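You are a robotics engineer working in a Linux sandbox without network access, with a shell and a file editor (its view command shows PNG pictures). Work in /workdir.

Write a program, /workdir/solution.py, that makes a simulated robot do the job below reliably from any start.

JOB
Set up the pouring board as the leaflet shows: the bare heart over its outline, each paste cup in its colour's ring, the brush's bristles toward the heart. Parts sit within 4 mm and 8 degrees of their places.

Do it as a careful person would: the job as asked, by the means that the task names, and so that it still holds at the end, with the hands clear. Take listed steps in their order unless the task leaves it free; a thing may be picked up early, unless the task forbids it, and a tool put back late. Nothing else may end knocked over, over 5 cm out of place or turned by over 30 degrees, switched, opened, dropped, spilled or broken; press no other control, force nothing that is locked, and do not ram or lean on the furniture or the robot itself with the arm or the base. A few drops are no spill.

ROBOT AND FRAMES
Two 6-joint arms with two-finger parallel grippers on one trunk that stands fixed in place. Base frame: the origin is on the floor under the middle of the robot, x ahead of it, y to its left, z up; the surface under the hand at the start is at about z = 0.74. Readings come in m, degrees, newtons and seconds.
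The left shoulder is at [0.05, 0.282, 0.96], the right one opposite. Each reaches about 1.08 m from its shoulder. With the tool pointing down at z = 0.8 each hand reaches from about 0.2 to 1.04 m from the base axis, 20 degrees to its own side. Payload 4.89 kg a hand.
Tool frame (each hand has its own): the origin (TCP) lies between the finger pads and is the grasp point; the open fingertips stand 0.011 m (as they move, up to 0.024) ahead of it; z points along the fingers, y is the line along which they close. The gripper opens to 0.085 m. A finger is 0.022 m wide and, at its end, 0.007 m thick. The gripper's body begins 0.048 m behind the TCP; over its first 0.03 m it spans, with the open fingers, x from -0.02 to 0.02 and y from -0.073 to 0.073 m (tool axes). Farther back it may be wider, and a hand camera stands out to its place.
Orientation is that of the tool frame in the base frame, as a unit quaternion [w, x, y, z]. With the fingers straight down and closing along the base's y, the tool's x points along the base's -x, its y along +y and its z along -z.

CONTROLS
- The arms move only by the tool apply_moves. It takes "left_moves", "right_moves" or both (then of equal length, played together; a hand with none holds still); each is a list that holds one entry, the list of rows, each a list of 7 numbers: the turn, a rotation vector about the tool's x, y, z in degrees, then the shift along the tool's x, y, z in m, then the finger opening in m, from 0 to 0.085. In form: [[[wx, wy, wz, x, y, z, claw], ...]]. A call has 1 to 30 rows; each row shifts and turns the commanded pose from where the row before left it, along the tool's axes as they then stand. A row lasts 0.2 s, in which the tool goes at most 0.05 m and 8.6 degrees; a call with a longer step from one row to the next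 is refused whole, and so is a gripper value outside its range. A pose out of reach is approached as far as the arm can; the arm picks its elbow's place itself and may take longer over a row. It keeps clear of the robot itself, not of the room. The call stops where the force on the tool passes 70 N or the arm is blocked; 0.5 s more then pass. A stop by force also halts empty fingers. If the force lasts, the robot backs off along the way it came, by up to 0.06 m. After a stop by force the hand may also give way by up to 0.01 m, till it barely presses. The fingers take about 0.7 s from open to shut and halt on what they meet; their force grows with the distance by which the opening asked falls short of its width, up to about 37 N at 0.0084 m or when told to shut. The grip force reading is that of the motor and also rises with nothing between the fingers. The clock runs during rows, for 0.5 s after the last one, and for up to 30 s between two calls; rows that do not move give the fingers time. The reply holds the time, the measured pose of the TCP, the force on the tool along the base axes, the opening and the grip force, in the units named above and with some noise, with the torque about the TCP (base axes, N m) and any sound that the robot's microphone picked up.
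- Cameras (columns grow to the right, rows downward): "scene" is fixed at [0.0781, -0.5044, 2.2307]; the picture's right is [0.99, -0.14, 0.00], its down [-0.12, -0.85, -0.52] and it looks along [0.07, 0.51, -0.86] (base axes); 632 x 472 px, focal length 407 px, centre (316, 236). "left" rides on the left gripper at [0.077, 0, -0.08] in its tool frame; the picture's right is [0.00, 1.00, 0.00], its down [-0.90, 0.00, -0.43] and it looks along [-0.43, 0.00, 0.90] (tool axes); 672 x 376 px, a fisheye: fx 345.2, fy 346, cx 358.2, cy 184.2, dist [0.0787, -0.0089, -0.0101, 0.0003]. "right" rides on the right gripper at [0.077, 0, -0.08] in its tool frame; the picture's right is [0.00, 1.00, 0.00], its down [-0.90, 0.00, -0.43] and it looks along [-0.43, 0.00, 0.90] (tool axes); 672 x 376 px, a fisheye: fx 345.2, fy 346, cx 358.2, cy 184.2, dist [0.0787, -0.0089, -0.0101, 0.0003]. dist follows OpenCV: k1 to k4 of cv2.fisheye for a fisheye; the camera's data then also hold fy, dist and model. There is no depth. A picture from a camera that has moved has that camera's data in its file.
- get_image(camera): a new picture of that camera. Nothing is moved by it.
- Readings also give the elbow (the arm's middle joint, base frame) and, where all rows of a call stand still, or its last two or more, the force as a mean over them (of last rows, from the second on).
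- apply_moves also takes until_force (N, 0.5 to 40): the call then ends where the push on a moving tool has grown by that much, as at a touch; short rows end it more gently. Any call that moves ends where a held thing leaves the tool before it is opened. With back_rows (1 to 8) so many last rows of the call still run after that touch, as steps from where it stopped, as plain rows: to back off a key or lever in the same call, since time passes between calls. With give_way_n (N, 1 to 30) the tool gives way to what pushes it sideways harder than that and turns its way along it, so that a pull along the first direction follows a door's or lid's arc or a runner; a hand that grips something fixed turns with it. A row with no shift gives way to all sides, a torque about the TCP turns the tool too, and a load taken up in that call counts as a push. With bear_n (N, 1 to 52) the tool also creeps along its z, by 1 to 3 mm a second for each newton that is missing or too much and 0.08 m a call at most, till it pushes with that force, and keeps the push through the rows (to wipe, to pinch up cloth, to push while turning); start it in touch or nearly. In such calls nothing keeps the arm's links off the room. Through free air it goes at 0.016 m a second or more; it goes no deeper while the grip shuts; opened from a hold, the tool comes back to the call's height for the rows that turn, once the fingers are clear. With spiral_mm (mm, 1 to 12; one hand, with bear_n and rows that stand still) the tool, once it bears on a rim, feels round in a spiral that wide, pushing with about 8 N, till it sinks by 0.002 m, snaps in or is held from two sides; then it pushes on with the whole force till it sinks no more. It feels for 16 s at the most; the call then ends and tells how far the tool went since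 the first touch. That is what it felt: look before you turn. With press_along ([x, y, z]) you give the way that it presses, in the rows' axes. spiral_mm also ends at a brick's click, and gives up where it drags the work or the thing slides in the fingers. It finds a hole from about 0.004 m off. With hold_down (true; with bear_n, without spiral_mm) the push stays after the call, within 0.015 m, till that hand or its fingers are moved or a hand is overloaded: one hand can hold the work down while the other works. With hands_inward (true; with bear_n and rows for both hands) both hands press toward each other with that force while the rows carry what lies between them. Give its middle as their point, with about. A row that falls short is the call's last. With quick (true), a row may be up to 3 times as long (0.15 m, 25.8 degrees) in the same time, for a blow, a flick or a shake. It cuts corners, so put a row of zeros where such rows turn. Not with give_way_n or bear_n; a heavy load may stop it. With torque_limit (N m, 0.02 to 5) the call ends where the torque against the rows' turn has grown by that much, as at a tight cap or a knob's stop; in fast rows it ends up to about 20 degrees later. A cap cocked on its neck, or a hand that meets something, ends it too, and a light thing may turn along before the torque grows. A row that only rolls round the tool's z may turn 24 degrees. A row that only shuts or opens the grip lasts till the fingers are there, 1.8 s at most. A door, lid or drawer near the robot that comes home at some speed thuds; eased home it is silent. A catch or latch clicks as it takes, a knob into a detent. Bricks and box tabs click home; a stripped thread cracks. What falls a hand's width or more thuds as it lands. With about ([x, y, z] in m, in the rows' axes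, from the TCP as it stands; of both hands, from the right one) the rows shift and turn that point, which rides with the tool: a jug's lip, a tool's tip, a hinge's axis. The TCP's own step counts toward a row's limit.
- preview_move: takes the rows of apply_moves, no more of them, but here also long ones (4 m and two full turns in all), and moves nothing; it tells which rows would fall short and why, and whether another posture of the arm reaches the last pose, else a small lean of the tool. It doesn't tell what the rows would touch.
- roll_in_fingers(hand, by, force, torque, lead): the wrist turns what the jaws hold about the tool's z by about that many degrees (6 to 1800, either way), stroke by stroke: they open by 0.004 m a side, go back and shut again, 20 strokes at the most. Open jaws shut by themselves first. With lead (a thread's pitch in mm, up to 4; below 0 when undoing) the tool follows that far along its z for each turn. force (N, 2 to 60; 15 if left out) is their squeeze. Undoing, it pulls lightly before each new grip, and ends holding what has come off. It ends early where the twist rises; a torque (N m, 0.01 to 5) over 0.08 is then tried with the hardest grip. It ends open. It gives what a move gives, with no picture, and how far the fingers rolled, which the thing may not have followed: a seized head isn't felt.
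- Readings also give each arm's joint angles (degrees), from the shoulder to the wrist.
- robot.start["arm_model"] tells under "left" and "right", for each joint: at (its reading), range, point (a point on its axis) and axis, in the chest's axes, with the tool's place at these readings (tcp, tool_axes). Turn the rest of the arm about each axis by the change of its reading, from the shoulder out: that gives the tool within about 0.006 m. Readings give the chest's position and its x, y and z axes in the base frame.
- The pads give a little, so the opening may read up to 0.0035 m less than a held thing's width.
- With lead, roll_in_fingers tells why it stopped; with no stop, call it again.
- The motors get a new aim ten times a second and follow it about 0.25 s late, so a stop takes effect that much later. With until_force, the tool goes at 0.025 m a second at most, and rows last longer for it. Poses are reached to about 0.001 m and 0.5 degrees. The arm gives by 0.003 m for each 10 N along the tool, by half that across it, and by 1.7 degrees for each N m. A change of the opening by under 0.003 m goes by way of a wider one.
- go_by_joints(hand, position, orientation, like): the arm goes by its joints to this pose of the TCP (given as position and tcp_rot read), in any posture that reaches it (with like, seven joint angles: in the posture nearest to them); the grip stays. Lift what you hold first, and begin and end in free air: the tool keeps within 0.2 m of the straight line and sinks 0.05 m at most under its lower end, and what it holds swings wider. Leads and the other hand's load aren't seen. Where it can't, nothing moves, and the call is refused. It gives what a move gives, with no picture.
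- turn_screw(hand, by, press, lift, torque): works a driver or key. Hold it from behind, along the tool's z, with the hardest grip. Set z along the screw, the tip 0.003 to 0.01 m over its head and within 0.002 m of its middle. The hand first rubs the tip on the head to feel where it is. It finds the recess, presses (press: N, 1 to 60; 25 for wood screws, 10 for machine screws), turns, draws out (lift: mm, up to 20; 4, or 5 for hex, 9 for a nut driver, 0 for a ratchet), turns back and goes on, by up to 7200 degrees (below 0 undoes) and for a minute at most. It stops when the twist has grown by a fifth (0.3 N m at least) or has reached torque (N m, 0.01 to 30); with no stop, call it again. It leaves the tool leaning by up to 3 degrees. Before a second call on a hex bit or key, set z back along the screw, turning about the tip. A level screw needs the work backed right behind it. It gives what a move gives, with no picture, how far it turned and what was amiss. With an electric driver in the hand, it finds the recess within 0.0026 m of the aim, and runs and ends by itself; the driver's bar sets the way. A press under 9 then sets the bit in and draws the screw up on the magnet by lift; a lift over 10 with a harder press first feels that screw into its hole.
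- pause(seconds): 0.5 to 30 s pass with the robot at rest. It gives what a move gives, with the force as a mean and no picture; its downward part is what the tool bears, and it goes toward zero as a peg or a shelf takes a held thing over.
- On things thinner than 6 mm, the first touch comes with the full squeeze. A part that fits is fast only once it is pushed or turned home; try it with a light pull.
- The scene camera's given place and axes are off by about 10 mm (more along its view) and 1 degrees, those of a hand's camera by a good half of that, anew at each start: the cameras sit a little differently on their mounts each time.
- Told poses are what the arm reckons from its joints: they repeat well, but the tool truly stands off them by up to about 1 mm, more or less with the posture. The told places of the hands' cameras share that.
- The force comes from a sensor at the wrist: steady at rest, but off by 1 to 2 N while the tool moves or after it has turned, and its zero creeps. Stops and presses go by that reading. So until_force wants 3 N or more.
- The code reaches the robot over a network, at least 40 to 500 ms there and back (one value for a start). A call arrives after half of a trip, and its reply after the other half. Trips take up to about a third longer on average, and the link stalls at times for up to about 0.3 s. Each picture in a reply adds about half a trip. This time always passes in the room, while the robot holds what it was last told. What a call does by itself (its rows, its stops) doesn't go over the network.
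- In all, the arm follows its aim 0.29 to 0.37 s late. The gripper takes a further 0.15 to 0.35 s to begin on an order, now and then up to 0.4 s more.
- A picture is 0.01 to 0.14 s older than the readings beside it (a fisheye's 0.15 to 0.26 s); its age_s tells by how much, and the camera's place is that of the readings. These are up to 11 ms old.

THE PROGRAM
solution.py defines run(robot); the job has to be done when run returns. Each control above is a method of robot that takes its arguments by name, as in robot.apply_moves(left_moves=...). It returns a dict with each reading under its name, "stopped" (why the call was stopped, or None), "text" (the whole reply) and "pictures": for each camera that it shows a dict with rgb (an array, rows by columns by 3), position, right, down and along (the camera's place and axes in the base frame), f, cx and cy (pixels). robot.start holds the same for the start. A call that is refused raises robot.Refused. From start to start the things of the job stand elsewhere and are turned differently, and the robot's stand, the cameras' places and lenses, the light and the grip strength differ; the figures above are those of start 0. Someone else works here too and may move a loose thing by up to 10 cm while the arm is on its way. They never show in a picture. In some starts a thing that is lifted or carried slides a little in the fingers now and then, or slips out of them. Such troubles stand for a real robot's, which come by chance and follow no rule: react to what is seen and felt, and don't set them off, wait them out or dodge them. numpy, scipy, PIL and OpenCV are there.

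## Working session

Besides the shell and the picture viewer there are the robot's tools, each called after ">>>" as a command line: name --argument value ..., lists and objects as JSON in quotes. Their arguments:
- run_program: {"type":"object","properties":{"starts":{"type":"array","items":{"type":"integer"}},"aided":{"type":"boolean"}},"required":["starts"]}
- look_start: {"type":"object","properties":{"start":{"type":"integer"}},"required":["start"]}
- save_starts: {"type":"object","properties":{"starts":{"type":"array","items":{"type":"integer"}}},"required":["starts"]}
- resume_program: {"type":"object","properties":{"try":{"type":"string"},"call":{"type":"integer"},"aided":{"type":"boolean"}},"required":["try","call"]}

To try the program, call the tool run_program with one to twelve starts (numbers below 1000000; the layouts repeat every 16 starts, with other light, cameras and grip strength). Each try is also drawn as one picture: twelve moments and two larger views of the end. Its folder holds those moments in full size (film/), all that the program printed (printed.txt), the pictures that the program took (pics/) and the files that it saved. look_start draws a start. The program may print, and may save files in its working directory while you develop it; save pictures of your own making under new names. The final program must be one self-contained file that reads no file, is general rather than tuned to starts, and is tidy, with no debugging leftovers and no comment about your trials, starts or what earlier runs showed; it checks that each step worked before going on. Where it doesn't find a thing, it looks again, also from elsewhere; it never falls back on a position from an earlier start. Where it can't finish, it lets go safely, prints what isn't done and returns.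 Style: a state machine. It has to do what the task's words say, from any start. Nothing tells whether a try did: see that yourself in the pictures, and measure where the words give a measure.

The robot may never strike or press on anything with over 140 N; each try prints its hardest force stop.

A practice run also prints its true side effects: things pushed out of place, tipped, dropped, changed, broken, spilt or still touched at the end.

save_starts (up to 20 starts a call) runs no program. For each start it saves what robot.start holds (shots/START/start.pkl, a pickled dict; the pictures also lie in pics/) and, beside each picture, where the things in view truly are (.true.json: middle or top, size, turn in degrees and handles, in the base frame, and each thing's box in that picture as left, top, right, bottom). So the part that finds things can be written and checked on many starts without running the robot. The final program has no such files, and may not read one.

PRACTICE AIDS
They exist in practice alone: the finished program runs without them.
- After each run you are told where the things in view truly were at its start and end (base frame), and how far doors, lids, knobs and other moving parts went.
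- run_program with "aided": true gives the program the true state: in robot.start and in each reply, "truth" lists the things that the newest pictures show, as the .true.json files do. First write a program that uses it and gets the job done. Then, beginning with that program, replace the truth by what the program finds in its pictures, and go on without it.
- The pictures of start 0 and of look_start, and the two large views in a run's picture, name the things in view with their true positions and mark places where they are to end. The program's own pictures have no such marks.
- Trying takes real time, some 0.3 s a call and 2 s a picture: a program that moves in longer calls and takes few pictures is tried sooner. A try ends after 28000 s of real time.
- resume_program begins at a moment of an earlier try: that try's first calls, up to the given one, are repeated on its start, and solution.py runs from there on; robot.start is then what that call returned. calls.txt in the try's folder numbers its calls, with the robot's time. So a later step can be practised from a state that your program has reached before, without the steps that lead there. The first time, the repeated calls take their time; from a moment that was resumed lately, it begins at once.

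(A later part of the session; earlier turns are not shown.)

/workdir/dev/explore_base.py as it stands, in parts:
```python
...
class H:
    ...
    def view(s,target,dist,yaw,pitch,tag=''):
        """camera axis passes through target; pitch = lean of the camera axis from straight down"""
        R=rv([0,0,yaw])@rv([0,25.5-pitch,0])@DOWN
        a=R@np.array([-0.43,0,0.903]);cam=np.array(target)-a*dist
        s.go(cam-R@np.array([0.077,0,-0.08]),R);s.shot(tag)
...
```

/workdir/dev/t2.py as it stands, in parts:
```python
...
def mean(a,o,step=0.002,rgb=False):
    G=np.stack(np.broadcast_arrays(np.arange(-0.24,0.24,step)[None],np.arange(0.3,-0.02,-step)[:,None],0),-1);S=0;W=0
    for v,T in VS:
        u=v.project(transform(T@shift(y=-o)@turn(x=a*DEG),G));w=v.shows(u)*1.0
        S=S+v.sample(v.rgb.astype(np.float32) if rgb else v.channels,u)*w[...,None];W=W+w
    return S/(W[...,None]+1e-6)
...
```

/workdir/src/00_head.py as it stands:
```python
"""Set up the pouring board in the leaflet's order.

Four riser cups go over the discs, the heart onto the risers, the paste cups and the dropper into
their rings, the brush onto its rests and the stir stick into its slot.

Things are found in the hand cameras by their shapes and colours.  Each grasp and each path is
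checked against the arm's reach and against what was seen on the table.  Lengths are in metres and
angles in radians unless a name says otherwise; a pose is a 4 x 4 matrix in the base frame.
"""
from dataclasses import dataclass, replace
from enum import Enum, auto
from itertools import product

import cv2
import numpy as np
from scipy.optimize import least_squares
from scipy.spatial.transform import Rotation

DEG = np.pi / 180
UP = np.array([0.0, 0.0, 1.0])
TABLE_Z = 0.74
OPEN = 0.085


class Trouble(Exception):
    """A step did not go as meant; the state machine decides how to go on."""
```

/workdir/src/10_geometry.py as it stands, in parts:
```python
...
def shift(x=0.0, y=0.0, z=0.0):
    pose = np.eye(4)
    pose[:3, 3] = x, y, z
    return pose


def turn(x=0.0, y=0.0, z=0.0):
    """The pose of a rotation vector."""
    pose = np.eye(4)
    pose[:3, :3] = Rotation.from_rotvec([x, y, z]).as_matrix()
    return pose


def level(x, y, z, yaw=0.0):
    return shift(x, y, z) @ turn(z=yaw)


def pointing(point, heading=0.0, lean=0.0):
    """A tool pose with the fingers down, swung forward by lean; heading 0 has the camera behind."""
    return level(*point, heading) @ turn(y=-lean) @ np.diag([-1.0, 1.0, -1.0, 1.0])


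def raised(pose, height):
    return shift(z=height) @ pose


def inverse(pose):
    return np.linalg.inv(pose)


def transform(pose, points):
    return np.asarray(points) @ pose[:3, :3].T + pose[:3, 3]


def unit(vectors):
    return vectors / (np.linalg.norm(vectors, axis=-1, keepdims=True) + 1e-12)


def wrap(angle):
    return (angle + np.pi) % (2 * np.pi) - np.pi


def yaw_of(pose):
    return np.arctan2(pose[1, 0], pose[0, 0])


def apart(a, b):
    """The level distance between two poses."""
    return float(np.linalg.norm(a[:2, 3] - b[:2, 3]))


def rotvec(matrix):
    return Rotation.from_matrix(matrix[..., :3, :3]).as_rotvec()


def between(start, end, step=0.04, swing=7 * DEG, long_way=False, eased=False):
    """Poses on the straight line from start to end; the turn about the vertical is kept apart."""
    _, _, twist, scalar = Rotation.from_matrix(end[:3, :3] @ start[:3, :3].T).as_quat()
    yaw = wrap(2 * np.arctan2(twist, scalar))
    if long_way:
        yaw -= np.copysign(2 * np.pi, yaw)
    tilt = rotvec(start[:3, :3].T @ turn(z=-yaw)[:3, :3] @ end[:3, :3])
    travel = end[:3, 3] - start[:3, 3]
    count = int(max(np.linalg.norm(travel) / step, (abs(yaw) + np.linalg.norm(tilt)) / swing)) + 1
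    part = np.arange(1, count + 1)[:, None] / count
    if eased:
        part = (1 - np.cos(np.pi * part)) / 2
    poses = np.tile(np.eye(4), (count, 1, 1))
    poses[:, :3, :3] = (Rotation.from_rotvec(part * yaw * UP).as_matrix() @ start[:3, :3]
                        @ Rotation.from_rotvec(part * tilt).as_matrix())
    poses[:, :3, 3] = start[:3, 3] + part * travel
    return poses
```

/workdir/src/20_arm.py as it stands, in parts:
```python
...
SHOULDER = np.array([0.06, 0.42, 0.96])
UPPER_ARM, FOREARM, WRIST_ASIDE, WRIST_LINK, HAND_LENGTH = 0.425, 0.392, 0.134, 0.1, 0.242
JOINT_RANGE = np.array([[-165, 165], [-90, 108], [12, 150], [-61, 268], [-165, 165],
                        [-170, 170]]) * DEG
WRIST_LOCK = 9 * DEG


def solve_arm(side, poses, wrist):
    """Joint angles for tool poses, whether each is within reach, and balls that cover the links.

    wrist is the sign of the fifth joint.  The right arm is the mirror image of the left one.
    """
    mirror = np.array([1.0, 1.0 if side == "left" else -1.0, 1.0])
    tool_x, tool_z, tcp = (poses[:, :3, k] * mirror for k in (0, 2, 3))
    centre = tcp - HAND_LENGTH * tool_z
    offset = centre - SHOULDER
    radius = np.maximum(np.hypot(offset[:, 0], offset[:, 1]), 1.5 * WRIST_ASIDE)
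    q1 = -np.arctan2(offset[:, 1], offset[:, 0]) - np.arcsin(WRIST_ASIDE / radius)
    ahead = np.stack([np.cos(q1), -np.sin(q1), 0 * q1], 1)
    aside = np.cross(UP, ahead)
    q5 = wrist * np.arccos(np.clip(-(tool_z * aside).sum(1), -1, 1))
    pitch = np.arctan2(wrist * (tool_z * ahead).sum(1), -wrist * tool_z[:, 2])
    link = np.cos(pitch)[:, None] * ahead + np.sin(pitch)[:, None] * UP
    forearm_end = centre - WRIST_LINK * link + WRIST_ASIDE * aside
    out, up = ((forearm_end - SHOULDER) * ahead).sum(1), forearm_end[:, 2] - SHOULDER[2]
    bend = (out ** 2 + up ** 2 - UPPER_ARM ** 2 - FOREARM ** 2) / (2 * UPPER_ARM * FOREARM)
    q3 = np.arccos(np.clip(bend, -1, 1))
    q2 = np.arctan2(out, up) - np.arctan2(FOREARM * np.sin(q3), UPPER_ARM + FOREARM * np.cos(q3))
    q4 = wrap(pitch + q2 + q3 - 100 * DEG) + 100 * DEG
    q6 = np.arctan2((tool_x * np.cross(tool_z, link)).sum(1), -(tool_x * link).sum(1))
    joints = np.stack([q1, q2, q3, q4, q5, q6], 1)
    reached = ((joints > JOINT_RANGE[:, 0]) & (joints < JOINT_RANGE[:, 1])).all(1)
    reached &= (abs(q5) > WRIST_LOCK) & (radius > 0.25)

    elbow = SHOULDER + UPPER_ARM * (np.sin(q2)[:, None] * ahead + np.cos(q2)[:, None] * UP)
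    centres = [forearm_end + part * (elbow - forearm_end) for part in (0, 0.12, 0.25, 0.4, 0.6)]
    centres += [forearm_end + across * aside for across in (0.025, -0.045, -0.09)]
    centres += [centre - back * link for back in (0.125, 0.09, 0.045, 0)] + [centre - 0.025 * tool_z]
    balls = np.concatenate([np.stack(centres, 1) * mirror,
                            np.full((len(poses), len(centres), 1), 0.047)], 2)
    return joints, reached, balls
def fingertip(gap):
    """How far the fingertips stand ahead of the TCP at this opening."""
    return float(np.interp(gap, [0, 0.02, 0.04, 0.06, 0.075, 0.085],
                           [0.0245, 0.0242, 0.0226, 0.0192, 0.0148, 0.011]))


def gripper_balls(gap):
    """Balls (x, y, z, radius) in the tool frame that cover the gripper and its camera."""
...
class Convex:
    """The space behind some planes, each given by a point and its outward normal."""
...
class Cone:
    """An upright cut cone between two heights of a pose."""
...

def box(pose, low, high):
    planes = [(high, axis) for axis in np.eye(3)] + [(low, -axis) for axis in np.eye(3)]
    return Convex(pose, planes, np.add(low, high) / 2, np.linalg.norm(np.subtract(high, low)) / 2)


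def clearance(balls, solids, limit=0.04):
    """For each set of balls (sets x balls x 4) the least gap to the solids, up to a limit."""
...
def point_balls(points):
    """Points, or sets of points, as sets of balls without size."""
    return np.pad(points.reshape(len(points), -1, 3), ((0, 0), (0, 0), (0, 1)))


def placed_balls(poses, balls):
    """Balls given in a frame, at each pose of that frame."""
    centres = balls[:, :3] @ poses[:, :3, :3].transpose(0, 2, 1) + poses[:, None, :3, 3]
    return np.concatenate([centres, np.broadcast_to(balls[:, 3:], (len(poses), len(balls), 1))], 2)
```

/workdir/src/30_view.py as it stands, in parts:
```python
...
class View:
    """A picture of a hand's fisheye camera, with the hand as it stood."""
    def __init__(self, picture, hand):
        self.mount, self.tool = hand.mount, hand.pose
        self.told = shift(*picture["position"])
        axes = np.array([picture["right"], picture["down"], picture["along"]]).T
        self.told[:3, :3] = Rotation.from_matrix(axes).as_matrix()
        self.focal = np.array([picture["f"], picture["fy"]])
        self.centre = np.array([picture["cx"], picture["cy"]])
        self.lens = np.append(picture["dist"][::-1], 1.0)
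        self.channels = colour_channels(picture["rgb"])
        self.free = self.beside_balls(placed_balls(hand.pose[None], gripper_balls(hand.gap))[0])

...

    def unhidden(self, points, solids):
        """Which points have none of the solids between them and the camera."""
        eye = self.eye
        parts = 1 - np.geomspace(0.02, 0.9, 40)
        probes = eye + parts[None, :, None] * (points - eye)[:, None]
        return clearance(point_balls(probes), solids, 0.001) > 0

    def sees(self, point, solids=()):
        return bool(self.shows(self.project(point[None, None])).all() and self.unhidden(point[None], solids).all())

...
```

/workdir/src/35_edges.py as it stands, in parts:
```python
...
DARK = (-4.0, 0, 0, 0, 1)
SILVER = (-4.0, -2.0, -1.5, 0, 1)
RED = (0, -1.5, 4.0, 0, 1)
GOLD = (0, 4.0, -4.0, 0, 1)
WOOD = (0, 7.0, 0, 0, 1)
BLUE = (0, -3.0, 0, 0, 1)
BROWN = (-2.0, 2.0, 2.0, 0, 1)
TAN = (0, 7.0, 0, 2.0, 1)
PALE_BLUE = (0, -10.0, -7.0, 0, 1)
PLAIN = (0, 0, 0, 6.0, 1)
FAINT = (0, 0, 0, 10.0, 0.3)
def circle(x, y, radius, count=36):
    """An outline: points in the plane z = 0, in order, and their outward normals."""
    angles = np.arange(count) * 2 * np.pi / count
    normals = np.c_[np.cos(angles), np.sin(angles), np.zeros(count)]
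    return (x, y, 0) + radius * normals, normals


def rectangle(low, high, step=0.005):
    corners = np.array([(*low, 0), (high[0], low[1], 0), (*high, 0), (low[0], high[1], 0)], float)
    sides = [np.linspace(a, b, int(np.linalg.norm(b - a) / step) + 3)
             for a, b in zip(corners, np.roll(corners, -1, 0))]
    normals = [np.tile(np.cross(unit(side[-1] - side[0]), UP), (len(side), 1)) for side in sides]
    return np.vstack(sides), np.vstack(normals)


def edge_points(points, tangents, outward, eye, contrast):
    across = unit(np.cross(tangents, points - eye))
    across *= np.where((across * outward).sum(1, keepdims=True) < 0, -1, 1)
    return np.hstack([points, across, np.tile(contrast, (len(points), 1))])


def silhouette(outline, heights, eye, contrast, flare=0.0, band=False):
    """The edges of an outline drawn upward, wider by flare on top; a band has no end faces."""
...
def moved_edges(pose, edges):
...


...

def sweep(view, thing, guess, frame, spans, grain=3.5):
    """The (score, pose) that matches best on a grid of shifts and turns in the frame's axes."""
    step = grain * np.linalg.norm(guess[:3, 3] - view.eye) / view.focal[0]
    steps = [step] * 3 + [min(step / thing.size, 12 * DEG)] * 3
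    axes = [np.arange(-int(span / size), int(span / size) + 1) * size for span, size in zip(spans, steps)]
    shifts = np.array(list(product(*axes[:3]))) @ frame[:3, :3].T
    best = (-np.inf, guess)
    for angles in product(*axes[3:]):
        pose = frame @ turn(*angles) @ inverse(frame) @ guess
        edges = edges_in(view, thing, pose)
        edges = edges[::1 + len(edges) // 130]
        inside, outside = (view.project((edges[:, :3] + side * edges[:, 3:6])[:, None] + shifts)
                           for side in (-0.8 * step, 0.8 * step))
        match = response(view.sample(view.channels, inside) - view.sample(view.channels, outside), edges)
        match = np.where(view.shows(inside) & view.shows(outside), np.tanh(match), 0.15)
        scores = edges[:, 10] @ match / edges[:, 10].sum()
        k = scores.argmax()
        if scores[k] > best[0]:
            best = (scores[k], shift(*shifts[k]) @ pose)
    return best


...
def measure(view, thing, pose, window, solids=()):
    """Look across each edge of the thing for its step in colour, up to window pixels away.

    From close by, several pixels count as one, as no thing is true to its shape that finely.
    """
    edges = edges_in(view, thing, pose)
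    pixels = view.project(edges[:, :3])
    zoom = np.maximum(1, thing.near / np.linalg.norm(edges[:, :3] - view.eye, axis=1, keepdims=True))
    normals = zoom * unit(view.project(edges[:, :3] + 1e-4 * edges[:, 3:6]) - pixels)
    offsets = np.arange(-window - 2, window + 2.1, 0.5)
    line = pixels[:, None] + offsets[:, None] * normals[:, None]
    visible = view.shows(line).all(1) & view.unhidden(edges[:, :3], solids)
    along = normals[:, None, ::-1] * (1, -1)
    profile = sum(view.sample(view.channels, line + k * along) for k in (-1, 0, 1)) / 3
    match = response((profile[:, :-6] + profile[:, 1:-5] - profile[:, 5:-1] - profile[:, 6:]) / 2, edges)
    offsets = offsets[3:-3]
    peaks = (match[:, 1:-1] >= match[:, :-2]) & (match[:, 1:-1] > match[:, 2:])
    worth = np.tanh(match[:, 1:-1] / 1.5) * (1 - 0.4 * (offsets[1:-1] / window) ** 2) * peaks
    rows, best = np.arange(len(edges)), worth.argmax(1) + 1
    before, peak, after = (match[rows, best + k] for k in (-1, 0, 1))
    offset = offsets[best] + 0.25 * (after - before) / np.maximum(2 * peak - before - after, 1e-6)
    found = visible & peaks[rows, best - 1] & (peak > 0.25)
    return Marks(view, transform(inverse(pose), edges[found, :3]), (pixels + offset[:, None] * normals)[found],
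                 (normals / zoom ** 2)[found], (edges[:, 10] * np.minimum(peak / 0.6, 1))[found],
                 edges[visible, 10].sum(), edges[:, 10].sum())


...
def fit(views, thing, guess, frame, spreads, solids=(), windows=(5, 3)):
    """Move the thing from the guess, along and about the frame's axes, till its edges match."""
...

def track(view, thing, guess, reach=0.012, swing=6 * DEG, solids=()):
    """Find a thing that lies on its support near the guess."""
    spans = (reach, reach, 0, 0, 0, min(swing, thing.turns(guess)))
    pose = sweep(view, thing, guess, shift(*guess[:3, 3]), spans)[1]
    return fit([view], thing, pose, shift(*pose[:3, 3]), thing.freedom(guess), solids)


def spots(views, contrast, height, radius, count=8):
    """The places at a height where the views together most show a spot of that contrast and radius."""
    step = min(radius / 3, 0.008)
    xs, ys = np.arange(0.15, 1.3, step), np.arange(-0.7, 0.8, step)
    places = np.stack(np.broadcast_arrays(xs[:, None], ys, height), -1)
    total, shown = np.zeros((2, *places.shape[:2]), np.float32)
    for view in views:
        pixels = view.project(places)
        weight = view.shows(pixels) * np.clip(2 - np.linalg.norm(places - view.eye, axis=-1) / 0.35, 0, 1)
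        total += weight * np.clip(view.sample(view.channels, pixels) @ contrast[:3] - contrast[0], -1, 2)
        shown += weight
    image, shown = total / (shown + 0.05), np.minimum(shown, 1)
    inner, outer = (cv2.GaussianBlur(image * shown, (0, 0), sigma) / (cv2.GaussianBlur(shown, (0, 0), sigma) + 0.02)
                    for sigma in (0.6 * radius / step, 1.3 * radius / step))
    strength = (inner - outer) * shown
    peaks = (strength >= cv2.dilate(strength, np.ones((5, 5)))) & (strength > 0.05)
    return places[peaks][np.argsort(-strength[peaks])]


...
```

```bash
cd /workdir && python - <<'E'
import re
def edit(p,*pairs):
    t=open(p).read()
    for a,b in pairs:
        if isinstance(a,tuple):
            i=t.index(a[0]);j=t.index(a[1],i) if a[1] else len(t);t=t[:i]+b+t[j:]
        else:
            assert a in t,a
            t=t.replace(a,b)
    open(p,'w').write(t)
open('dev/ed.py','w').write('''def edit(p,*pairs):
    p='/workdir/src/'+p if '/' not in p else p
    t=open(p).read()
    for a,b in pairs:
        if isinstance(a,tuple):
            i=t.index(a[0]);j=t.index(a[1],i) if a[1] else len(t);t=t[:i]+b+t[j:]
        else:
            assert a in t,a
            t=t.replace(a,b)
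    open(p,'w').write(t)
''')
edit('src/00_head.py',("from dataclasses import dataclass, replace\n","from collections import Counter\nfrom dataclasses import dataclass, field\n"),
 ("from scipy.optimize import least_squares\n","from scipy.spatial.distance import cdist\n"))
edit('src/20_arm.py',("def solve_arm(side, poses, wrist):","def solve_arm(side, poses):"),
 ("    wrist is the sign of the fifth joint.  The right arm","    The right arm"),
 ("q5 = wrist * np.arccos","q5 = np.arccos"),("np.arctan2(wrist * (tool_z * ahead).sum(1), -wrist * tool_z[:, 2])","np.arctan2((tool_z * ahead).sum(1), -tool_z[:, 2])"),
 ("[-61, 268], [-165, 165],\n                        [-170, 170]]) * DEG\nWRIST_LOCK = 9 * DEG","[-61, 268], [9, 165], [-170, 170]]) * DEG"),
 ("reached &= (abs(q5) > WRIST_LOCK) & (radius > 0.25)","reached &= radius > 0.25"),
 ("def box(pose","""class Balls:
    \"\"\"The space that some balls fill.\"\"\"

    def __init__(self, balls):
        self.balls, self.centre = balls, balls[:, :3].mean(0)
        self.extent = (np.linalg.norm(balls[:, :3] - self.centre, axis=1) + balls[:, 3]).max()

    def distance(self, points):
        return (cdist(points, self.balls[:, :3]) - self.balls[:, 3]).min(1)


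def slab(height):
    return Convex(np.eye(4), [((0, 0, height), UP)])


def box(pose"""),
 ("def placed_balls",'''def in_sight(eye, points, solids):
    """Which points have none of the solids between them and the eye."""
    parts = 1 - np.geomspace(0.02, 0.9, 40)
    return clearance(point_balls(eye + parts[None, :, None] * (points - eye)[:, None]), solids, 0.001) > 0


def placed_balls'''))
edit('src/30_view.py',(("    def unhidden","    def sees"),""),("self.unhidden(point[None], solids)","in_sight(self.eye, point[None], solids)"),
 ("        self.mount, self.tool = hand.mount, hand.pose\n","        self.mount = hand.mount\n"))
edit('src/35_edges.py',("view.unhidden(edges[:, :3], solids)","in_sight(view.eye, edges[:, :3], solids)"),
 (("def track(","def spots"),'''def track(view, thing, guess, reach=0.012, swing=6 * DEG, solids=()):
    """Find a thing that rests on its support near the guess."""
    spans, spreads = thing.slack(guess, reach, swing)
    pose = sweep(view, thing, guess, shift(*guess[:3, 3]), spans, solids=solids)[1]
    return fit([view], thing, pose, shift(*pose[:3, 3]), spreads, solids)


'''),
 ("spans, grain=3.5):","spans, grain=3.5, solids=()):"),
 ("""        edges = edges[::1 + len(edges) // 130]
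""","""        edges = edges[::1 + len(edges) // 130]
"""),("radius, count=8):","radius):"))
edit('src/35_edges.py',("spans, grain=3.5, solids=()):","spans, grain=3.5):"),("spans, solids=solids)[1]","spans)[1]"),
 ("        scores = edges[:, 10] @ match / edges[:, 10].sum()\n","""        scores = edges[:, 10] @ match / edges[:, 10].sum()
        scores -= 0.002 * (np.linalg.norm(shifts, axis=1) + thing.size * np.linalg.norm(angles)) / step * (spans[5] < 1)
"""))
E
cat > src/40_things.py <<'E'


# ---------------------------------------------------------------------------------------------
# The things of the job
# ---------------------------------------------------------------------------------------------

BOARD_Z = 0.754
DISCS = [(-0.106, -0.030), (-0.044, -0.030), (-0.119, 0.037), (-0.031, 0.037)]
RINGS = {"silver": (0.062, 0.003), "gold": (0.132, 0.075), "red": (0.062, 0.075), "blue": (0.132, 0.003)}
COLOURS = {"silver": SILVER, "gold": GOLD, "red": RED, "blue": BLUE}
HEART_PLACE, BRUSH_PLACE, STICK_PLACE = (-0.075, -0.013), (0.070, -0.098), (0.132, -0.055)
LEANS = np.array([0, 15, -15, 30, -30, 42, -42, 54, -54]) * DEG


class Thing:
    """Something of known shape; its pose is None while it is not known.

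    mark is a spot to look for first: its place, radius and contrast, and how many such to try.
    size is about its half length, grain the pixel step of a first search, near the distance under
    which a camera sees more than its shape is true to, and resting its pose but for place and heading.
    """
    grain, near = 3.5, 0.2
    resting = shift(z=TABLE_Z)

    def __init__(self, name):
        self.name, self.pose = name, None

    def turns(self, pose):
        """How far it may be turned about the vertical, either way, before it looks the same."""
        return np.pi

    def slack(self, pose, reach=0.0, swing=0.0):
        """The spans of a search and the spreads of a fit for the thing on its support."""
        turns = self.turns(pose)
        return (reach, reach, 0, 0, 0, min(swing, turns)), (0.01, 0.01, 0, 0, 0, min(0.1, turns))

    def has_room(self, pose, solids):
        return True


def heart_outline(count=120):
    """Points on the heart's edge and their outward normals; the tip points along -y."""
    side, tip = 0.105, np.array([0, -0.082])
    along = (np.arange(count // 5) + 0.5) / (count // 5)
    arc = -np.pi / 4 + np.pi * (np.arange(3 * count // 10) + 0.5) / (3 * count // 10)
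    normals = np.vstack([np.tile(unit(np.array([1.0, -1.0])), (len(along), 1)),
                         np.c_[np.cos(arc), np.sin(arc)]])
    points = np.vstack([tip + side * along[:, None] * unit(np.ones(2)),
                        tip + side * np.array([0.5, 1.5]) / np.sqrt(2) + side / 2 * normals[len(along):]])
    return tuple(np.pad(np.vstack([half, half[::-1] * [-1, 1]]), ((0, 0), (0, 1)))
                 for half in (points, normals))


class Board(Thing):
    """The frame lies in the middle of the top face."""
    size, grain = 0.17, 6
    resting = shift(z=BOARD_Z)
    mark = ((*DISCS[3], 0.003), 0.021, DARK, 14)

    def edges(self, eye):
        line, normals = heart_outline(100)
        line, tangents = line + (*HEART_PLACE, 0), np.cross(UP, normals)
        edges = [edge_points(line + 0.0012 * outward, tangents, outward, eye, (*DARK[:4], 0.5))[k::2]
                 for k, outward in enumerate((normals, -normals))]
        edges += [silhouette(circle(x, y, 0.0203, 20), (0, 0.0035), eye, DARK, -0.0003) for x, y in DISCS]
        edges += [silhouette(circle(*RINGS[colour], 0.0214 if colour == "blue" else 0.0275, 28), (0, 0.012),
                             eye, contrast) for colour, contrast in COLOURS.items()]
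        block = rectangle(np.subtract(STICK_PLACE, (0.0127, 0.0098)), np.add(STICK_PLACE, (0.0127, 0.0098)))
        return np.vstack([*edges, silhouette(block, (0, 0.028), eye, DARK)])

    def solids(self):
        x, y = STICK_PLACE
        solids = [box(self.pose, (-0.17, -0.115, -0.014), (0.17, 0.115, 0)),
                  box(self.pose, (x - 0.013, y - 0.01, 0), (x + 0.013, y + 0.01, 0.028))]
        solids += [box(self.pose, (x - 0.004, -0.109, 0), (x + 0.004, -0.087, 0.02)) for x in (0.03, 0.11)]
        solids += [Cone(self.pose, *RINGS[colour], (0, 0.012), [0.022 if colour == "blue" else 0.028] * 2)
                   for colour in RINGS]
        return solids


class Holder(Thing):
    """The stand on which brush and stick come; the frame lies on the table."""
    size, grain = 0.08, 4
    mark = ((0.06, 0.001, 0.012), 0.026, BROWN, 14)

    def edges(self, eye):
        base = silhouette(rectangle((-0.08, -0.032), (0.08, 0.004)), (0, 0.012), eye, BROWN)
        wing = silhouette(rectangle((0.044, 0.004), (0.08, 0.032)), (0, 0.012), eye, BROWN)
        return np.vstack([base[(base[:, 0] < 0.044) | (base[:, 1] < 0)], wing[wing[:, 1] > 0.005]])

    def solids(self):
        return [box(self.pose, (-0.08, -0.032, 0), (0.08, 0.004, 0.012)),
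                box(self.pose, (0.044, 0.004, 0), (0.08, 0.032, 0.012)),
                box(self.pose, (0.049, 0.009, 0), (0.075, 0.029, 0.04)),
                *(box(self.pose, (x - 0.004, -0.024, 0), (x + 0.004, -0.002, 0.032)) for x in (-0.06, 0.02))]


class Rest(Thing):
    """The block on which the heart comes; the frame lies on the table."""
    UNDER_HEART = level(0, 0.005, -0.0355, -8 * DEG)

    def solids(self):
        return [box(self.pose, (-0.045, -0.04, 0), (0.045, 0.04, 0.032))]

    def top(self):
        return transform(self.pose, list(product((-0.045, 0.045), (-0.04, 0.04), [0.032])))


class Leaflet(Thing):
    """The frame lies in the middle of the foot line, with y toward the wall."""
    FACE = turn(x=60 * DEG)
    size = 0.12
    resting = level(0, 0, TABLE_Z, -np.pi / 2)
    mark = (transform(FACE, (0.112, 0.05, 0)), 0.022, WOOD, 12)

    def turns(self, pose):
        return 25 * DEG

    def edges(self, eye):
        line, normals = heart_outline(30)
        printed = [((0.3 * line + (0.112, 0.047, 0), normals), WOOD),
                   (rectangle((0.083, 0.015), (0.186, 0.085), 0.015), (*DARK[:4], 0.5)),
                   (circle(0.153, 0.073, 0.0088, 10), RED), (circle(0.174, 0.073, 0.0088, 10), GOLD),
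                   (circle(0.025, 0.08, 0.008, 10), RED), (circle(0.046, 0.076, 0.0075, 10), GOLD)]
        eye = transform(inverse(self.FACE), eye)
        return moved_edges(self.FACE, np.vstack([edge_points(line, np.cross(UP, normals), normals, eye, contrast)
                                                 for (line, normals), contrast in printed]))

    def solids(self):
        """The leaflet itself, its neighbour to the left and the wall behind them."""
        face, ahead = self.FACE[:3, 2], np.array([1, 0, 0])
        return [Convex(self.pose, [((0, -0.002, 0), face), (0.215 * ahead, ahead), (-0.215 * ahead, -ahead),
                                   ((0, 0, 0.27), UP)]),
                Convex(self.pose, [((0, -0.03, 0), face), (-0.42 * ahead, ahead), ((0, 0, 0.3), UP)]),
                Convex(self.pose, [((0, 0.2, 0), (0, -1, 0))])]


# ---------------------------------------------------------------------------------------------
# The parts to be moved
# ---------------------------------------------------------------------------------------------

@dataclass
class Grip:
    """The tool's pose in a part's frame, the part's width there and how awkward that hold is."""
    pose: np.ndarray
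    width: float
    cost: float = 0.0


@dataclass
class Stance:
    """How the tool takes a part where it rests, as (pose, opening) steps; backward, how it leaves it."""
    approach: list
    tilting: list = field(default_factory=list)
    cost: float = 0.0
    joints: np.ndarray = None

    @property
    def hover(self):
        return self.approach[0][0]

    @property
    def grasp(self):
        return (self.approach + self.tilting)[-1][0]


class Part(Thing):
    """A thing to be moved.

    seats are its places in the board's frame, and seat is the one it has been seen to sit in.
    socket is how deep it sinks into its seat, hover how far back the tool begins its approach,
    margins how much wider than the part the fingers are to take and to leave it, and play the
    spans of a search and the spreads of a fit for it in the fingers, along the tool's axes.
    """
    spins = (0.0,)
    seat, lift, hover = None, 0.03, 0.075
    play = (0.012, 0, 0.012, 0, 12 * DEG, 0), (0.003, 0.001, 0.003, 0.01, 0.06, 0.01)

    def has_room(self, pose, solids):
        return clearance(placed_balls(pose[None], self.balls()), solids)[0] > -0.007

    def stances(self, pose, grip, taking):
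        """The ways to hold the part by this grip where it rests at pose."""
        opening = grip.width + self.margins[not taking]
        grasps = [pose @ turn(z=spin) @ grip.pose for spin in self.spins]
        return [Stance([(grasp @ shift(z=-back), opening) for back in (self.hover, 0.03, 0)]) for grasp in grasps]

    def sits(self, pose, goal):
        """Whether the part at pose is well within the leeway of its place."""
        return apart(pose, goal) < 0.0028 and abs(wrap(yaw_of(pose) - yaw_of(goal))) < 4 * DEG


class Round(Part):
    """An upright turned shape of (height, radius) points; the frame lies in its foot."""
    spins = np.arange(0, 360, 15) * DEG
    size, grain = 0.03, 2.5

    def turns(self, pose):
        return 0 if pose[2, 2] > 0.7 else np.pi

    def sits(self, pose, goal):
        return apart(pose, goal) < 0.003 and abs(pose[2, 3] - goal[2, 3]) < 0.003

    def solids(self):
        return [Cone(self.pose, 0, 0, (low[0], high[0]), (low[1], high[1]))
                for low, high in zip(self.profile, self.profile[1:])]

    def balls(self):
        heights, radii = np.array(self.profile).T
        return np.array([(r * np.cos(a), r * np.sin(a), z, 0.006)
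                         for z in np.linspace(0.004, heights[-1] - 0.004, 5)
                         for r in [np.interp(z, heights, radii) - 0.005] for a in np.arange(8) * np.pi / 4])

    def grips(self):
        return [Grip(pointing((0, 0, self.grip_height), 0, lean), self.width, abs(lean) * (1.0 if lean > 0 else 1.1))
                for lean in LEANS]


class Riser(Round):
    profile = [(0, 0.026), (0.04, 0.0195)]
    seats, socket = [shift(*disc) for disc in DISCS], 0.004
    grip_height, width, margins = 0.038, 0.046, (0.029, 0.016)
    mark = ((0, 0, 0.04), 0.0195, PALE_BLUE, 16)

    def edges(self, eye):
        return np.vstack([silhouette(circle(0, 0, 0.0193), (0.0395, 0.04), eye, PALE_BLUE),
                          silhouette(circle(0, 0, 0.0257), (0, 0.04), eye, FAINT, -0.0065)])

    def top(self):
        return transform(self.pose, circle(0, 0, 0.0195)[0] + 0.04 * UP)


class PasteCup(Round):
    profile = [(0, 0.019), (0.057, 0.0275)]
    socket, near = 0.012, 0.3
    grip_height, width, margins = 0.052, 0.055, (0.025, 0.012)

    def __init__(self, colour):
        super().__init__(f"{colour} paste cup")
        self.seats = [shift(*RINGS[colour])]
        self.mark = ((0, 0, 0.055), 0.026, COLOURS[colour], 8)

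    def edges(self, eye):
        contrast = self.mark[2]
        wall = silhouette(circle(0, 0, 0.0188), (0, 0.054), eye, FAINT, 0.0075)
        radius, height = (0.0263, 0.0562) if contrast is SILVER else (0.0282, 0.0556)
        rim = silhouette(circle(0, 0, radius, 48), (height, 0.057), eye, contrast, band=eye[2] < 0.057)
        return np.vstack([wall[wall[:, 2] < 0.05], rim])


class Dropper(Round):
    profile = [(0, 0.0165), (0.055, 0.0165), (0.066, 0.0105), (0.078, 0.0105), (0.098, 0.003)]
    seats, socket, hover = [shift(*RINGS["blue"])], 0.012, 0.09
    grip_height, width, margins = 0.054, 0.033, (0.027, 0.012)
    mark = ((0, 0, 0.03), 0.016, BLUE, 8)

    def edges(self, eye):
        return np.vstack([silhouette(circle(0, 0, 0.0163, 48), (0.0146, 0.049), eye, BLUE, band=True),
                          silhouette(circle(0, 0, 0.0162, 16), (0, 0.055), eye, FAINT)])


class Brush(Part):
    """The frame lies in the middle, with the bristles toward -x."""
    PIECES = [((-0.075, -0.064), 0.0027, 0.0008, DARK), ((-0.035, -0.009), 0.0037, 0, DARK),
              ((-0.009, 0.0785), 0.0042, -0.0014, PLAIN)]
    IN_HOLDER = shift(-0.02, -0.013, 0.028)
    seats, socket, margins = [shift(*BRUSH_PLACE, 0.016)], 0.008, (0.027, 0.016)
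    size, grain = 0.08, 2
    resting = shift(z=TABLE_Z + 0.004)
    mark = ((-0.022, 0, 0), 0.008, DARK, 20)

    def edges(self, eye):
        axis = turn(y=np.pi / 2)
        eye = transform(inverse(axis), eye)
        return moved_edges(axis, np.vstack([silhouette(circle(0, 0, radius, 12), span, eye, contrast, flare, True)
                                            for span, radius, flare, contrast in self.PIECES]))

    def solids(self):
        return [box(self.pose, (-0.08, -0.004, -0.004), (0.08, 0.004, 0.004))]

    def balls(self):
        return np.array([(x, 0, 0, 0.006) for x in np.linspace(-0.076, 0.076, 17)])

    def grips(self):
        return [Grip(pointing((0, 0, 0.0135 - 0.003 * abs(lean)), heading, lean), 0.008, abs(lean))
                for heading in (0, np.pi) for lean in LEANS[:7]]


class Stick(Part):
    """The frame lies in the lower end, with x across the flat side."""
    IN_HOLDER = shift(0.062, 0.019, 0.012)
    seats, socket, margins = [shift(*STICK_PLACE)], 0.028, (0.028, 0.018)
    spins, lift, hover = (0.0, np.pi), 0.042, 0.06
    play = (0, 0, 0, 0, 8 * DEG, 0), (0.0003, 0.001, 0.0003, 0.01, 0.1, 0.01)
    size, grain = 0.114, 1.5
    mark = ((0, 0, 0.057), 0.008, WOOD, 20)

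    def slack(self, pose, reach=0.0, swing=0.0):
        """Upright in a slot it can only lean."""
        if pose[2, 2] < 0.7:
            return super().slack(pose, reach, swing)
        return (0.002, 0.002, 0, 5 * DEG, 5 * DEG, 0), (0.001, 0.001, 0, 0.05, 0.05, 0)

    def sits(self, pose, goal):
        return apart(pose @ shift(z=0.057), goal) < 0.0033

    def edges(self, eye):
        return silhouette(rectangle((-0.005, -0.001), (0.005, 0.001), 0.003), (0, 0.114), eye, TAN)

    def solids(self):
        return [box(self.pose, (-0.007, -0.003, 0), (0.007, 0.003, 0.114))]

    def balls(self):
        return np.array([(0, 0, z, 0.006) for z in np.linspace(0.005, 0.109, 12)])

    def grips(self):
        return [Grip(pointing((0, 0, 0.1), 0, lean), 0.002, abs(lean)) for lean in LEANS[:7]]


class Heart(Part):
    """The frame lies in the middle, with the tip toward -y.

    It is too wide for the jaws, so it is pinched by an edge.  The gripper clears the table only with
    its fingers pitched down.  They jam on the edge at that pitch and, as they shut, tilt the heart
    about the far side of its support till it lies flat between them.
    """
    LOBE, RADIUS, HALF, BITE = np.array([0.0371, 0.0294, 0]), 0.0525, 0.0035, 0.028
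    PITCHES = np.array([(16, 24), (16, 30), (22, 30), (22, 36), (28, 36), (22, 42), (28, 42)]) * DEG
    seats, socket, lift = [shift(*HEART_PLACE, 0.0435)], 0.0, 0.025
    play = (0.015, 0, 0.015, 0, 10 * DEG, 0), (0.01, 0.001, 0.01, 0.01, 0.1, 0.01)
    size, grain = 0.085, 5
    resting = shift(z=TABLE_Z + 0.0355)
    mark = ((0, 0.008, 0), 0.06, WOOD, 5)

    def __init__(self, name, bearers):
        super().__init__(name)
        self.bearers = bearers

    def edges(self, eye):
        return silhouette(heart_outline(), (-self.HALF, self.HALF), eye, WOOD)

    def solids(self):
        square = self.pose @ level(0, -0.082, 0, np.pi / 4)
        return [box(square, (0, 0, -self.HALF), (0.105, 0.105, self.HALF)),
                *(Cone(self.pose, side * self.LOBE[0], self.LOBE[1], (-self.HALF, self.HALF), [self.RADIUS] * 2)
                  for side in (-1, 1))]

    def balls(self):
        edge = heart_outline(40)[0]
        points = np.vstack([scale * edge[::skip] for scale, skip in ((0.96, 1), (0.7, 2), (0.4, 3))])
        return np.c_[points, np.full(len(points), 0.005)]

    def grips(self):
        spots = [(self.LOBE * [side, 1, 1] + self.RADIUS * np.array([np.cos(a), np.sin(a), 0]), a)
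                 for side, angles in ((1, range(-45, 11, 11)), (-1, range(170, 226, 11)))
                 for a in np.array(angles) * DEG]
        spots += [((0.007 * np.cos(a), -0.071 + 0.007 * np.sin(a), 0), a) for a in np.arange(230, 311, 10) * DEG]
        return [Grip(pointing(spot, normal + np.pi, np.pi / 2) @ level(0, 0, self.BITE - fingertip(0.02), roll),
                     2 * self.HALF) for spot, normal in spots for roll in (np.pi / 2, -np.pi / 2)]

    def stances(self, pose, grip, taking):
        flat = pose @ grip.pose
        tip = level(*flat[:3, 3] + self.HALF * UP, np.arctan2(flat[1, 2], flat[0, 2])) @ shift(x=fingertip(0.02))
        edge = transform(inverse(tip) @ pose, heart_outline(400)[0])
        bite = -edge[abs(edge[:, 1]) < 0.011, 0].min()
        tops = [thing.top() for thing in self.bearers if thing.pose is not None and apart(thing.pose, pose) < 0.1]
        if not tops:
            return []
        pivot = shift(transform(inverse(tip), np.vstack(tops))[:, 0].max(), 0, -2 * self.HALF)

        def jam(tilt, slant):
            """The tool with its upper fingertip on the tilted heart and its fingers slanted across the edge."""
            gap = bite * np.sin(slant) + 2 * self.HALF * np.cos(slant)
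            fingers = pivot @ turn(y=tilt) @ inverse(pivot) @ turn(y=slant) @ shift(z=self.HALF - gap / 2)
            return tip @ fingers @ inverse(tip) @ flat, gap

        stances = []
        for tilt, pitch in self.PITCHES:
            tilting = [jam(part * tilt, (1 - part) * pitch) for part in np.linspace(0, 1, 7)]
            entry, opening = tilting[0][0], tilting[0][1] + 0.01
            outside = entry @ shift(z=-0.036)
            approach = [(raised(outside, 0.08), opening), (outside, opening), (entry, opening)]
            stances.append(Stance(approach, tilting, 2 * tilt + pitch))
        return stances
E
cat > src/55_hand.py <<'E'


# ---------------------------------------------------------------------------------------------
# A hand
# ---------------------------------------------------------------------------------------------

CAMERA, CAMERA_TILT = np.array([0.077, 0, -0.08]), 25.5 * DEG


class Hand:
    """An arm with its gripper and camera.  mount is how the camera sits off its told place."""

    def __init__(self, robot, side):
        self.robot, self.side = robot, side
        sign = 1 if side == "left" else -1
        self.shoulder = SHOULDER * [1, sign, 1]
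        self.home = pointing((0.42, 0.52 * sign, 1.08))
        self.mount, self.opening = np.zeros(6), OPEN
        self.read(robot.start)

    def read(self, reply):
        scalar, *vector = reply[f"{self.side}_tcp_rot"]
        self.pose = shift(*reply[f"{self.side}_position"])
        self.pose[:3, :3] = Rotation.from_quat([*vector, scalar]).as_matrix()
        self.joints = np.delete(reply[f"{self.side}_joint angles"], 2) * DEG
        self.gap = reply[f"{self.side}_finger_gap"]

    def look(self):
        return View(self.robot.get_image(camera=self.side)["pictures"][self.side], self)

    def body(self):
        return Balls(bulk(self, self.pose[None], gripper_balls(self.gap))[2][0])

    def holds(self, width):
        """Whether the shut fingers have halted on something of about that width."""
        return max(self.opening + 0.001, width - 0.006) < self.gap < width + 0.005

    def play(self, poses, **options):
        """Go through the poses, row by row; return why the call stopped early, or None."""
        for first in range(0, len(poses), 30):
            chunk, rows = poses[first:first + 30], []
            for start, end in zip([self.pose, *chunk], chunk):
                change = inverse(start) @ end
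                rows.append([float(value) for value in (*rotvec(change) / DEG, *change[:3, 3], self.opening)])
            reply = self.robot.apply_moves(**{f"{self.side}_moves": [rows]}, **options)
            self.read(reply)
            if reply["stopped"]:
                return reply["stopped"]
        return None

    def follow(self, poses):
        """Go through the poses and make sure of having arrived."""
        stopped = self.play([*poses, poses[-1]])
        if stopped or not close(self.pose, poses[-1], 0.006, 3 * DEG):
            raise Trouble(f"the {self.side} arm fell short ({stopped or 'out of reach'})")

    def go(self, end, pace=1.0, long_way=False):
        """Move along a straight line, starting and ending softly."""
        for stop in between(self.pose, end, 0.8 * pace, 140 * DEG * pace, long_way):
            self.follow(between(self.pose, stop, 0.03 * pace, 5.3 * DEG * pace, eased=True))

    def feel(self, end, step=0.004):
        """Move slowly along a straight line till the tool meets something; return whether it did."""
        return bool(self.play(between(self.pose, end, step), until_force=3))

    def seek_hole(self):
        """Feel round for the hole under what the hand holds, and push it in."""
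        self.play([self.pose] * 2, bear_n=6, spiral_mm=4, press_along=(-UP @ self.pose[:3, :3]).tolist())

    def grip(self, opening):
        if abs(opening - self.opening) > 0.002:
            self.opening = float(np.clip(opening, 0, OPEN))
            self.play([self.pose] * 2)
E
cat > src/60_plan.py <<'E'


# ---------------------------------------------------------------------------------------------
# Planning
# ---------------------------------------------------------------------------------------------

NEAR_GAP, TRAVEL_GAP = 0.002, 0.02


def bulk(hand, poses, tool_balls):
    """Joint angles, reach and the balls of arm, gripper and load at each pose."""
    joints, reached, arm = solve_arm(hand.side, poses)
    return joints, reached, np.concatenate([arm, placed_balls(poses, tool_balls)], 1)


def laden_balls(part, grip):
    """The balls of the gripper and of the part in it, in the tool frame."""
    return np.vstack([gripper_balls(grip.width), placed_balls(inverse(grip.pose)[None], part.balls())[0]])


def strain(joints):
    """How awkward joint angles are: near a limit, stretched out or near the wrist's lock."""
    room = np.minimum(joints - JOINT_RANGE[:, 0], JOINT_RANGE[:, 1] - joints).min(-1)
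    return np.maximum(0, 1 - room / (20 * DEG)) ** 2


def spread(steps, step=0.02):
    """The (pose, opening) steps with more of them in between."""
    dense = [steps[0]]
    for (start, was), (end, gap) in zip(steps, steps[1:]):
        poses = between(start, end, step)
        dense += zip(poses, np.linspace(was, gap, len(poses) + 1)[1:])
    return dense


def rate_stances(hand, part, pose, grip, taking, solids):
    """The stances at which this hand can take or leave the part, cheapest first."""
    stances, rated = part.stances(pose, grip, taking), []
    if not stances:
        return []
    lifted = np.array([raised(stance.grasp, part.lift) for stance in stances])
    for stance, angles, ok, laden in zip(stances, *bulk(hand, lifted, laden_balls(part, grip))):
        if not ok:
            continue
        poses, gaps = zip(*spread(stance.approach), *stance.tilting)
        path, reached, arm = solve_arm(hand.side, np.array(poses))
        if not reached.all():
            continue
        tool = np.array([placed_balls(pose[None], gripper_balls(gap))[0] for pose, gap in zip(poses, gaps)])
        gap = min(clearance(np.concatenate([arm, tool], 1), solids).min(), clearance(laden[None], solids)[0])
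        if gap > NEAR_GAP:
            stance.cost += strain(path).max() + 3 * max(0, 1 - gap / 0.014) ** 2
            stance.joints = angles
            rated.append(stance)
    return sorted(rated, key=lambda stance: stance.cost)


def route(hand, start, end, tool_balls, solids, floor=TABLE_Z):
    """Legs (pose, long way round) from start to end, as low as the solids and the floor allow; or None."""
    def gap_along(poses, more=()):
        joints, reached, balls = bulk(hand, poses, tool_balls)
        smooth = reached.all() and abs(np.diff(joints, axis=0)).max(initial=0) < 20 * DEG
        return clearance(balls, [*solids, *more]).min() if smooth else -np.inf

    def room_at(*poses):
        return min(clearance(bulk(hand, np.array(poses), tool_balls)[2], solids).min(), TRAVEL_GAP)

    def climbs(pose, height):
        """Poses at that height that can be reached from pose, straight up or drawn in."""
        inward = np.append(unit(hand.shoulder[:2] - pose[:2, 3]), 0)
        tops = [shift(*(pull * inward + (height - pose[2, 3]) * UP)) @ pose for pull in (0, 0.06, 0.15)]
        return [top for top in tops if gap_along(between(pose, top, 0.015)) > room_at(pose) - 0.004]

    if apart(start, end) < 0.03:
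        if gap_along(np.r_[[start], between(start, end, 0.01, 3 * DEG)]) > room_at(start, end) - 0.002:
            return [(end, False)]
    for rise in (0, 0.015, 0.03, 0.05, 0.08, 0.12, 0.17, 0.24):
        height = max(start[2, 3], end[2, 3]) + rise
        for first, last, long_way in product(climbs(start, height), climbs(end, height), (False, True)):
            if gap_along(np.r_[[first], between(first, last, 0.02, 4 * DEG, long_way)], [slab(floor)]) > TRAVEL_GAP:
                return [(first, False), (last, long_way), (end, False)]
    return None


@dataclass
class Move:
    """How a hand brings a part to a target; seat is None where that is only a stop on the way."""
    hand: Hand
    part: Part
    grip: Grip
    take: Stance
    leave: Stance
    target: np.ndarray
    seat: np.ndarray = None

    def cost(self):
        return (self.grip.cost + self.take.cost + self.leave.cost
                + 0.08 * abs(self.take.joints - self.leave.joints).sum()
                + 0.03 * abs(self.take.joints - self.hand.joints).sum())


def best_move(hands, part, source, target, solids):
    """The easiest move of a part from source to target, or None."""
    moves = []
    for hand, grip in product(hands, part.grips()):
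        takes = rate_stances(hand, part, source, grip, True, solids)
        leaves = rate_stances(hand, part, target, grip, False, solids) if takes else []
        moves += [Move(hand, part, grip, take, leave, target) for take, leave in product(takes[:12], leaves[:12])]
    for move in sorted(moves, key=Move.cost)[:25]:
        ends = (raised(stance.grasp, part.lift) for stance in (move.take, move.leave))
        if route(move.hand, *ends, laden_balls(part, move.grip), solids):
            return move
    return None


def vantages(hand, points, distance, swing, solids):
    """Tool poses from which the camera sees most of the points, about swing off the arm's own bearing."""
    target = points.mean(0)
    bearing = np.arctan2(*(target - hand.shoulder)[1::-1]) + swing
    poses, costs = [], []
    for aside, pitch, back in product(np.array([0, 25, -25, 50, -50]) * DEG, np.array([15, 30, 45, 55]) * DEG,
                                      (0, 0.06, 0.12)):
        pose = pointing(target, bearing + aside, pitch - CAMERA_TILT)
        gaze = pose[:3, :3] @ (-np.sin(CAMERA_TILT), 0, np.cos(CAMERA_TILT))
        eye = target - distance * gaze - back * np.append(unit((target - hand.shoulder)[:2]), 0)
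        pose[:3, 3] = eye - pose[:3, :3] @ CAMERA
        poses.append(pose)
        costs.append(abs(aside) + pitch + 6 * back + 4 * (1 - in_sight(eye, points, solids).mean()))
    joints, reached, balls = bulk(hand, np.array(poses), gripper_balls(OPEN))
    usable = reached & (clearance(balls, solids) > TRAVEL_GAP)
    return [poses[k] for k in np.argsort(costs + strain(joints)) if usable[k]]
E
python - <<'E'
import sys;sys.path.insert(0,'dev')
from ed import edit
edit('10_geometry.py',("def between(",'''def close(a, b, distance, angle):
    change = inverse(a) @ b
    return np.linalg.norm(change[:3, 3]) < distance and np.linalg.norm(rotvec(change)) < angle


def between('''))
E
```

```text
(no output)
```

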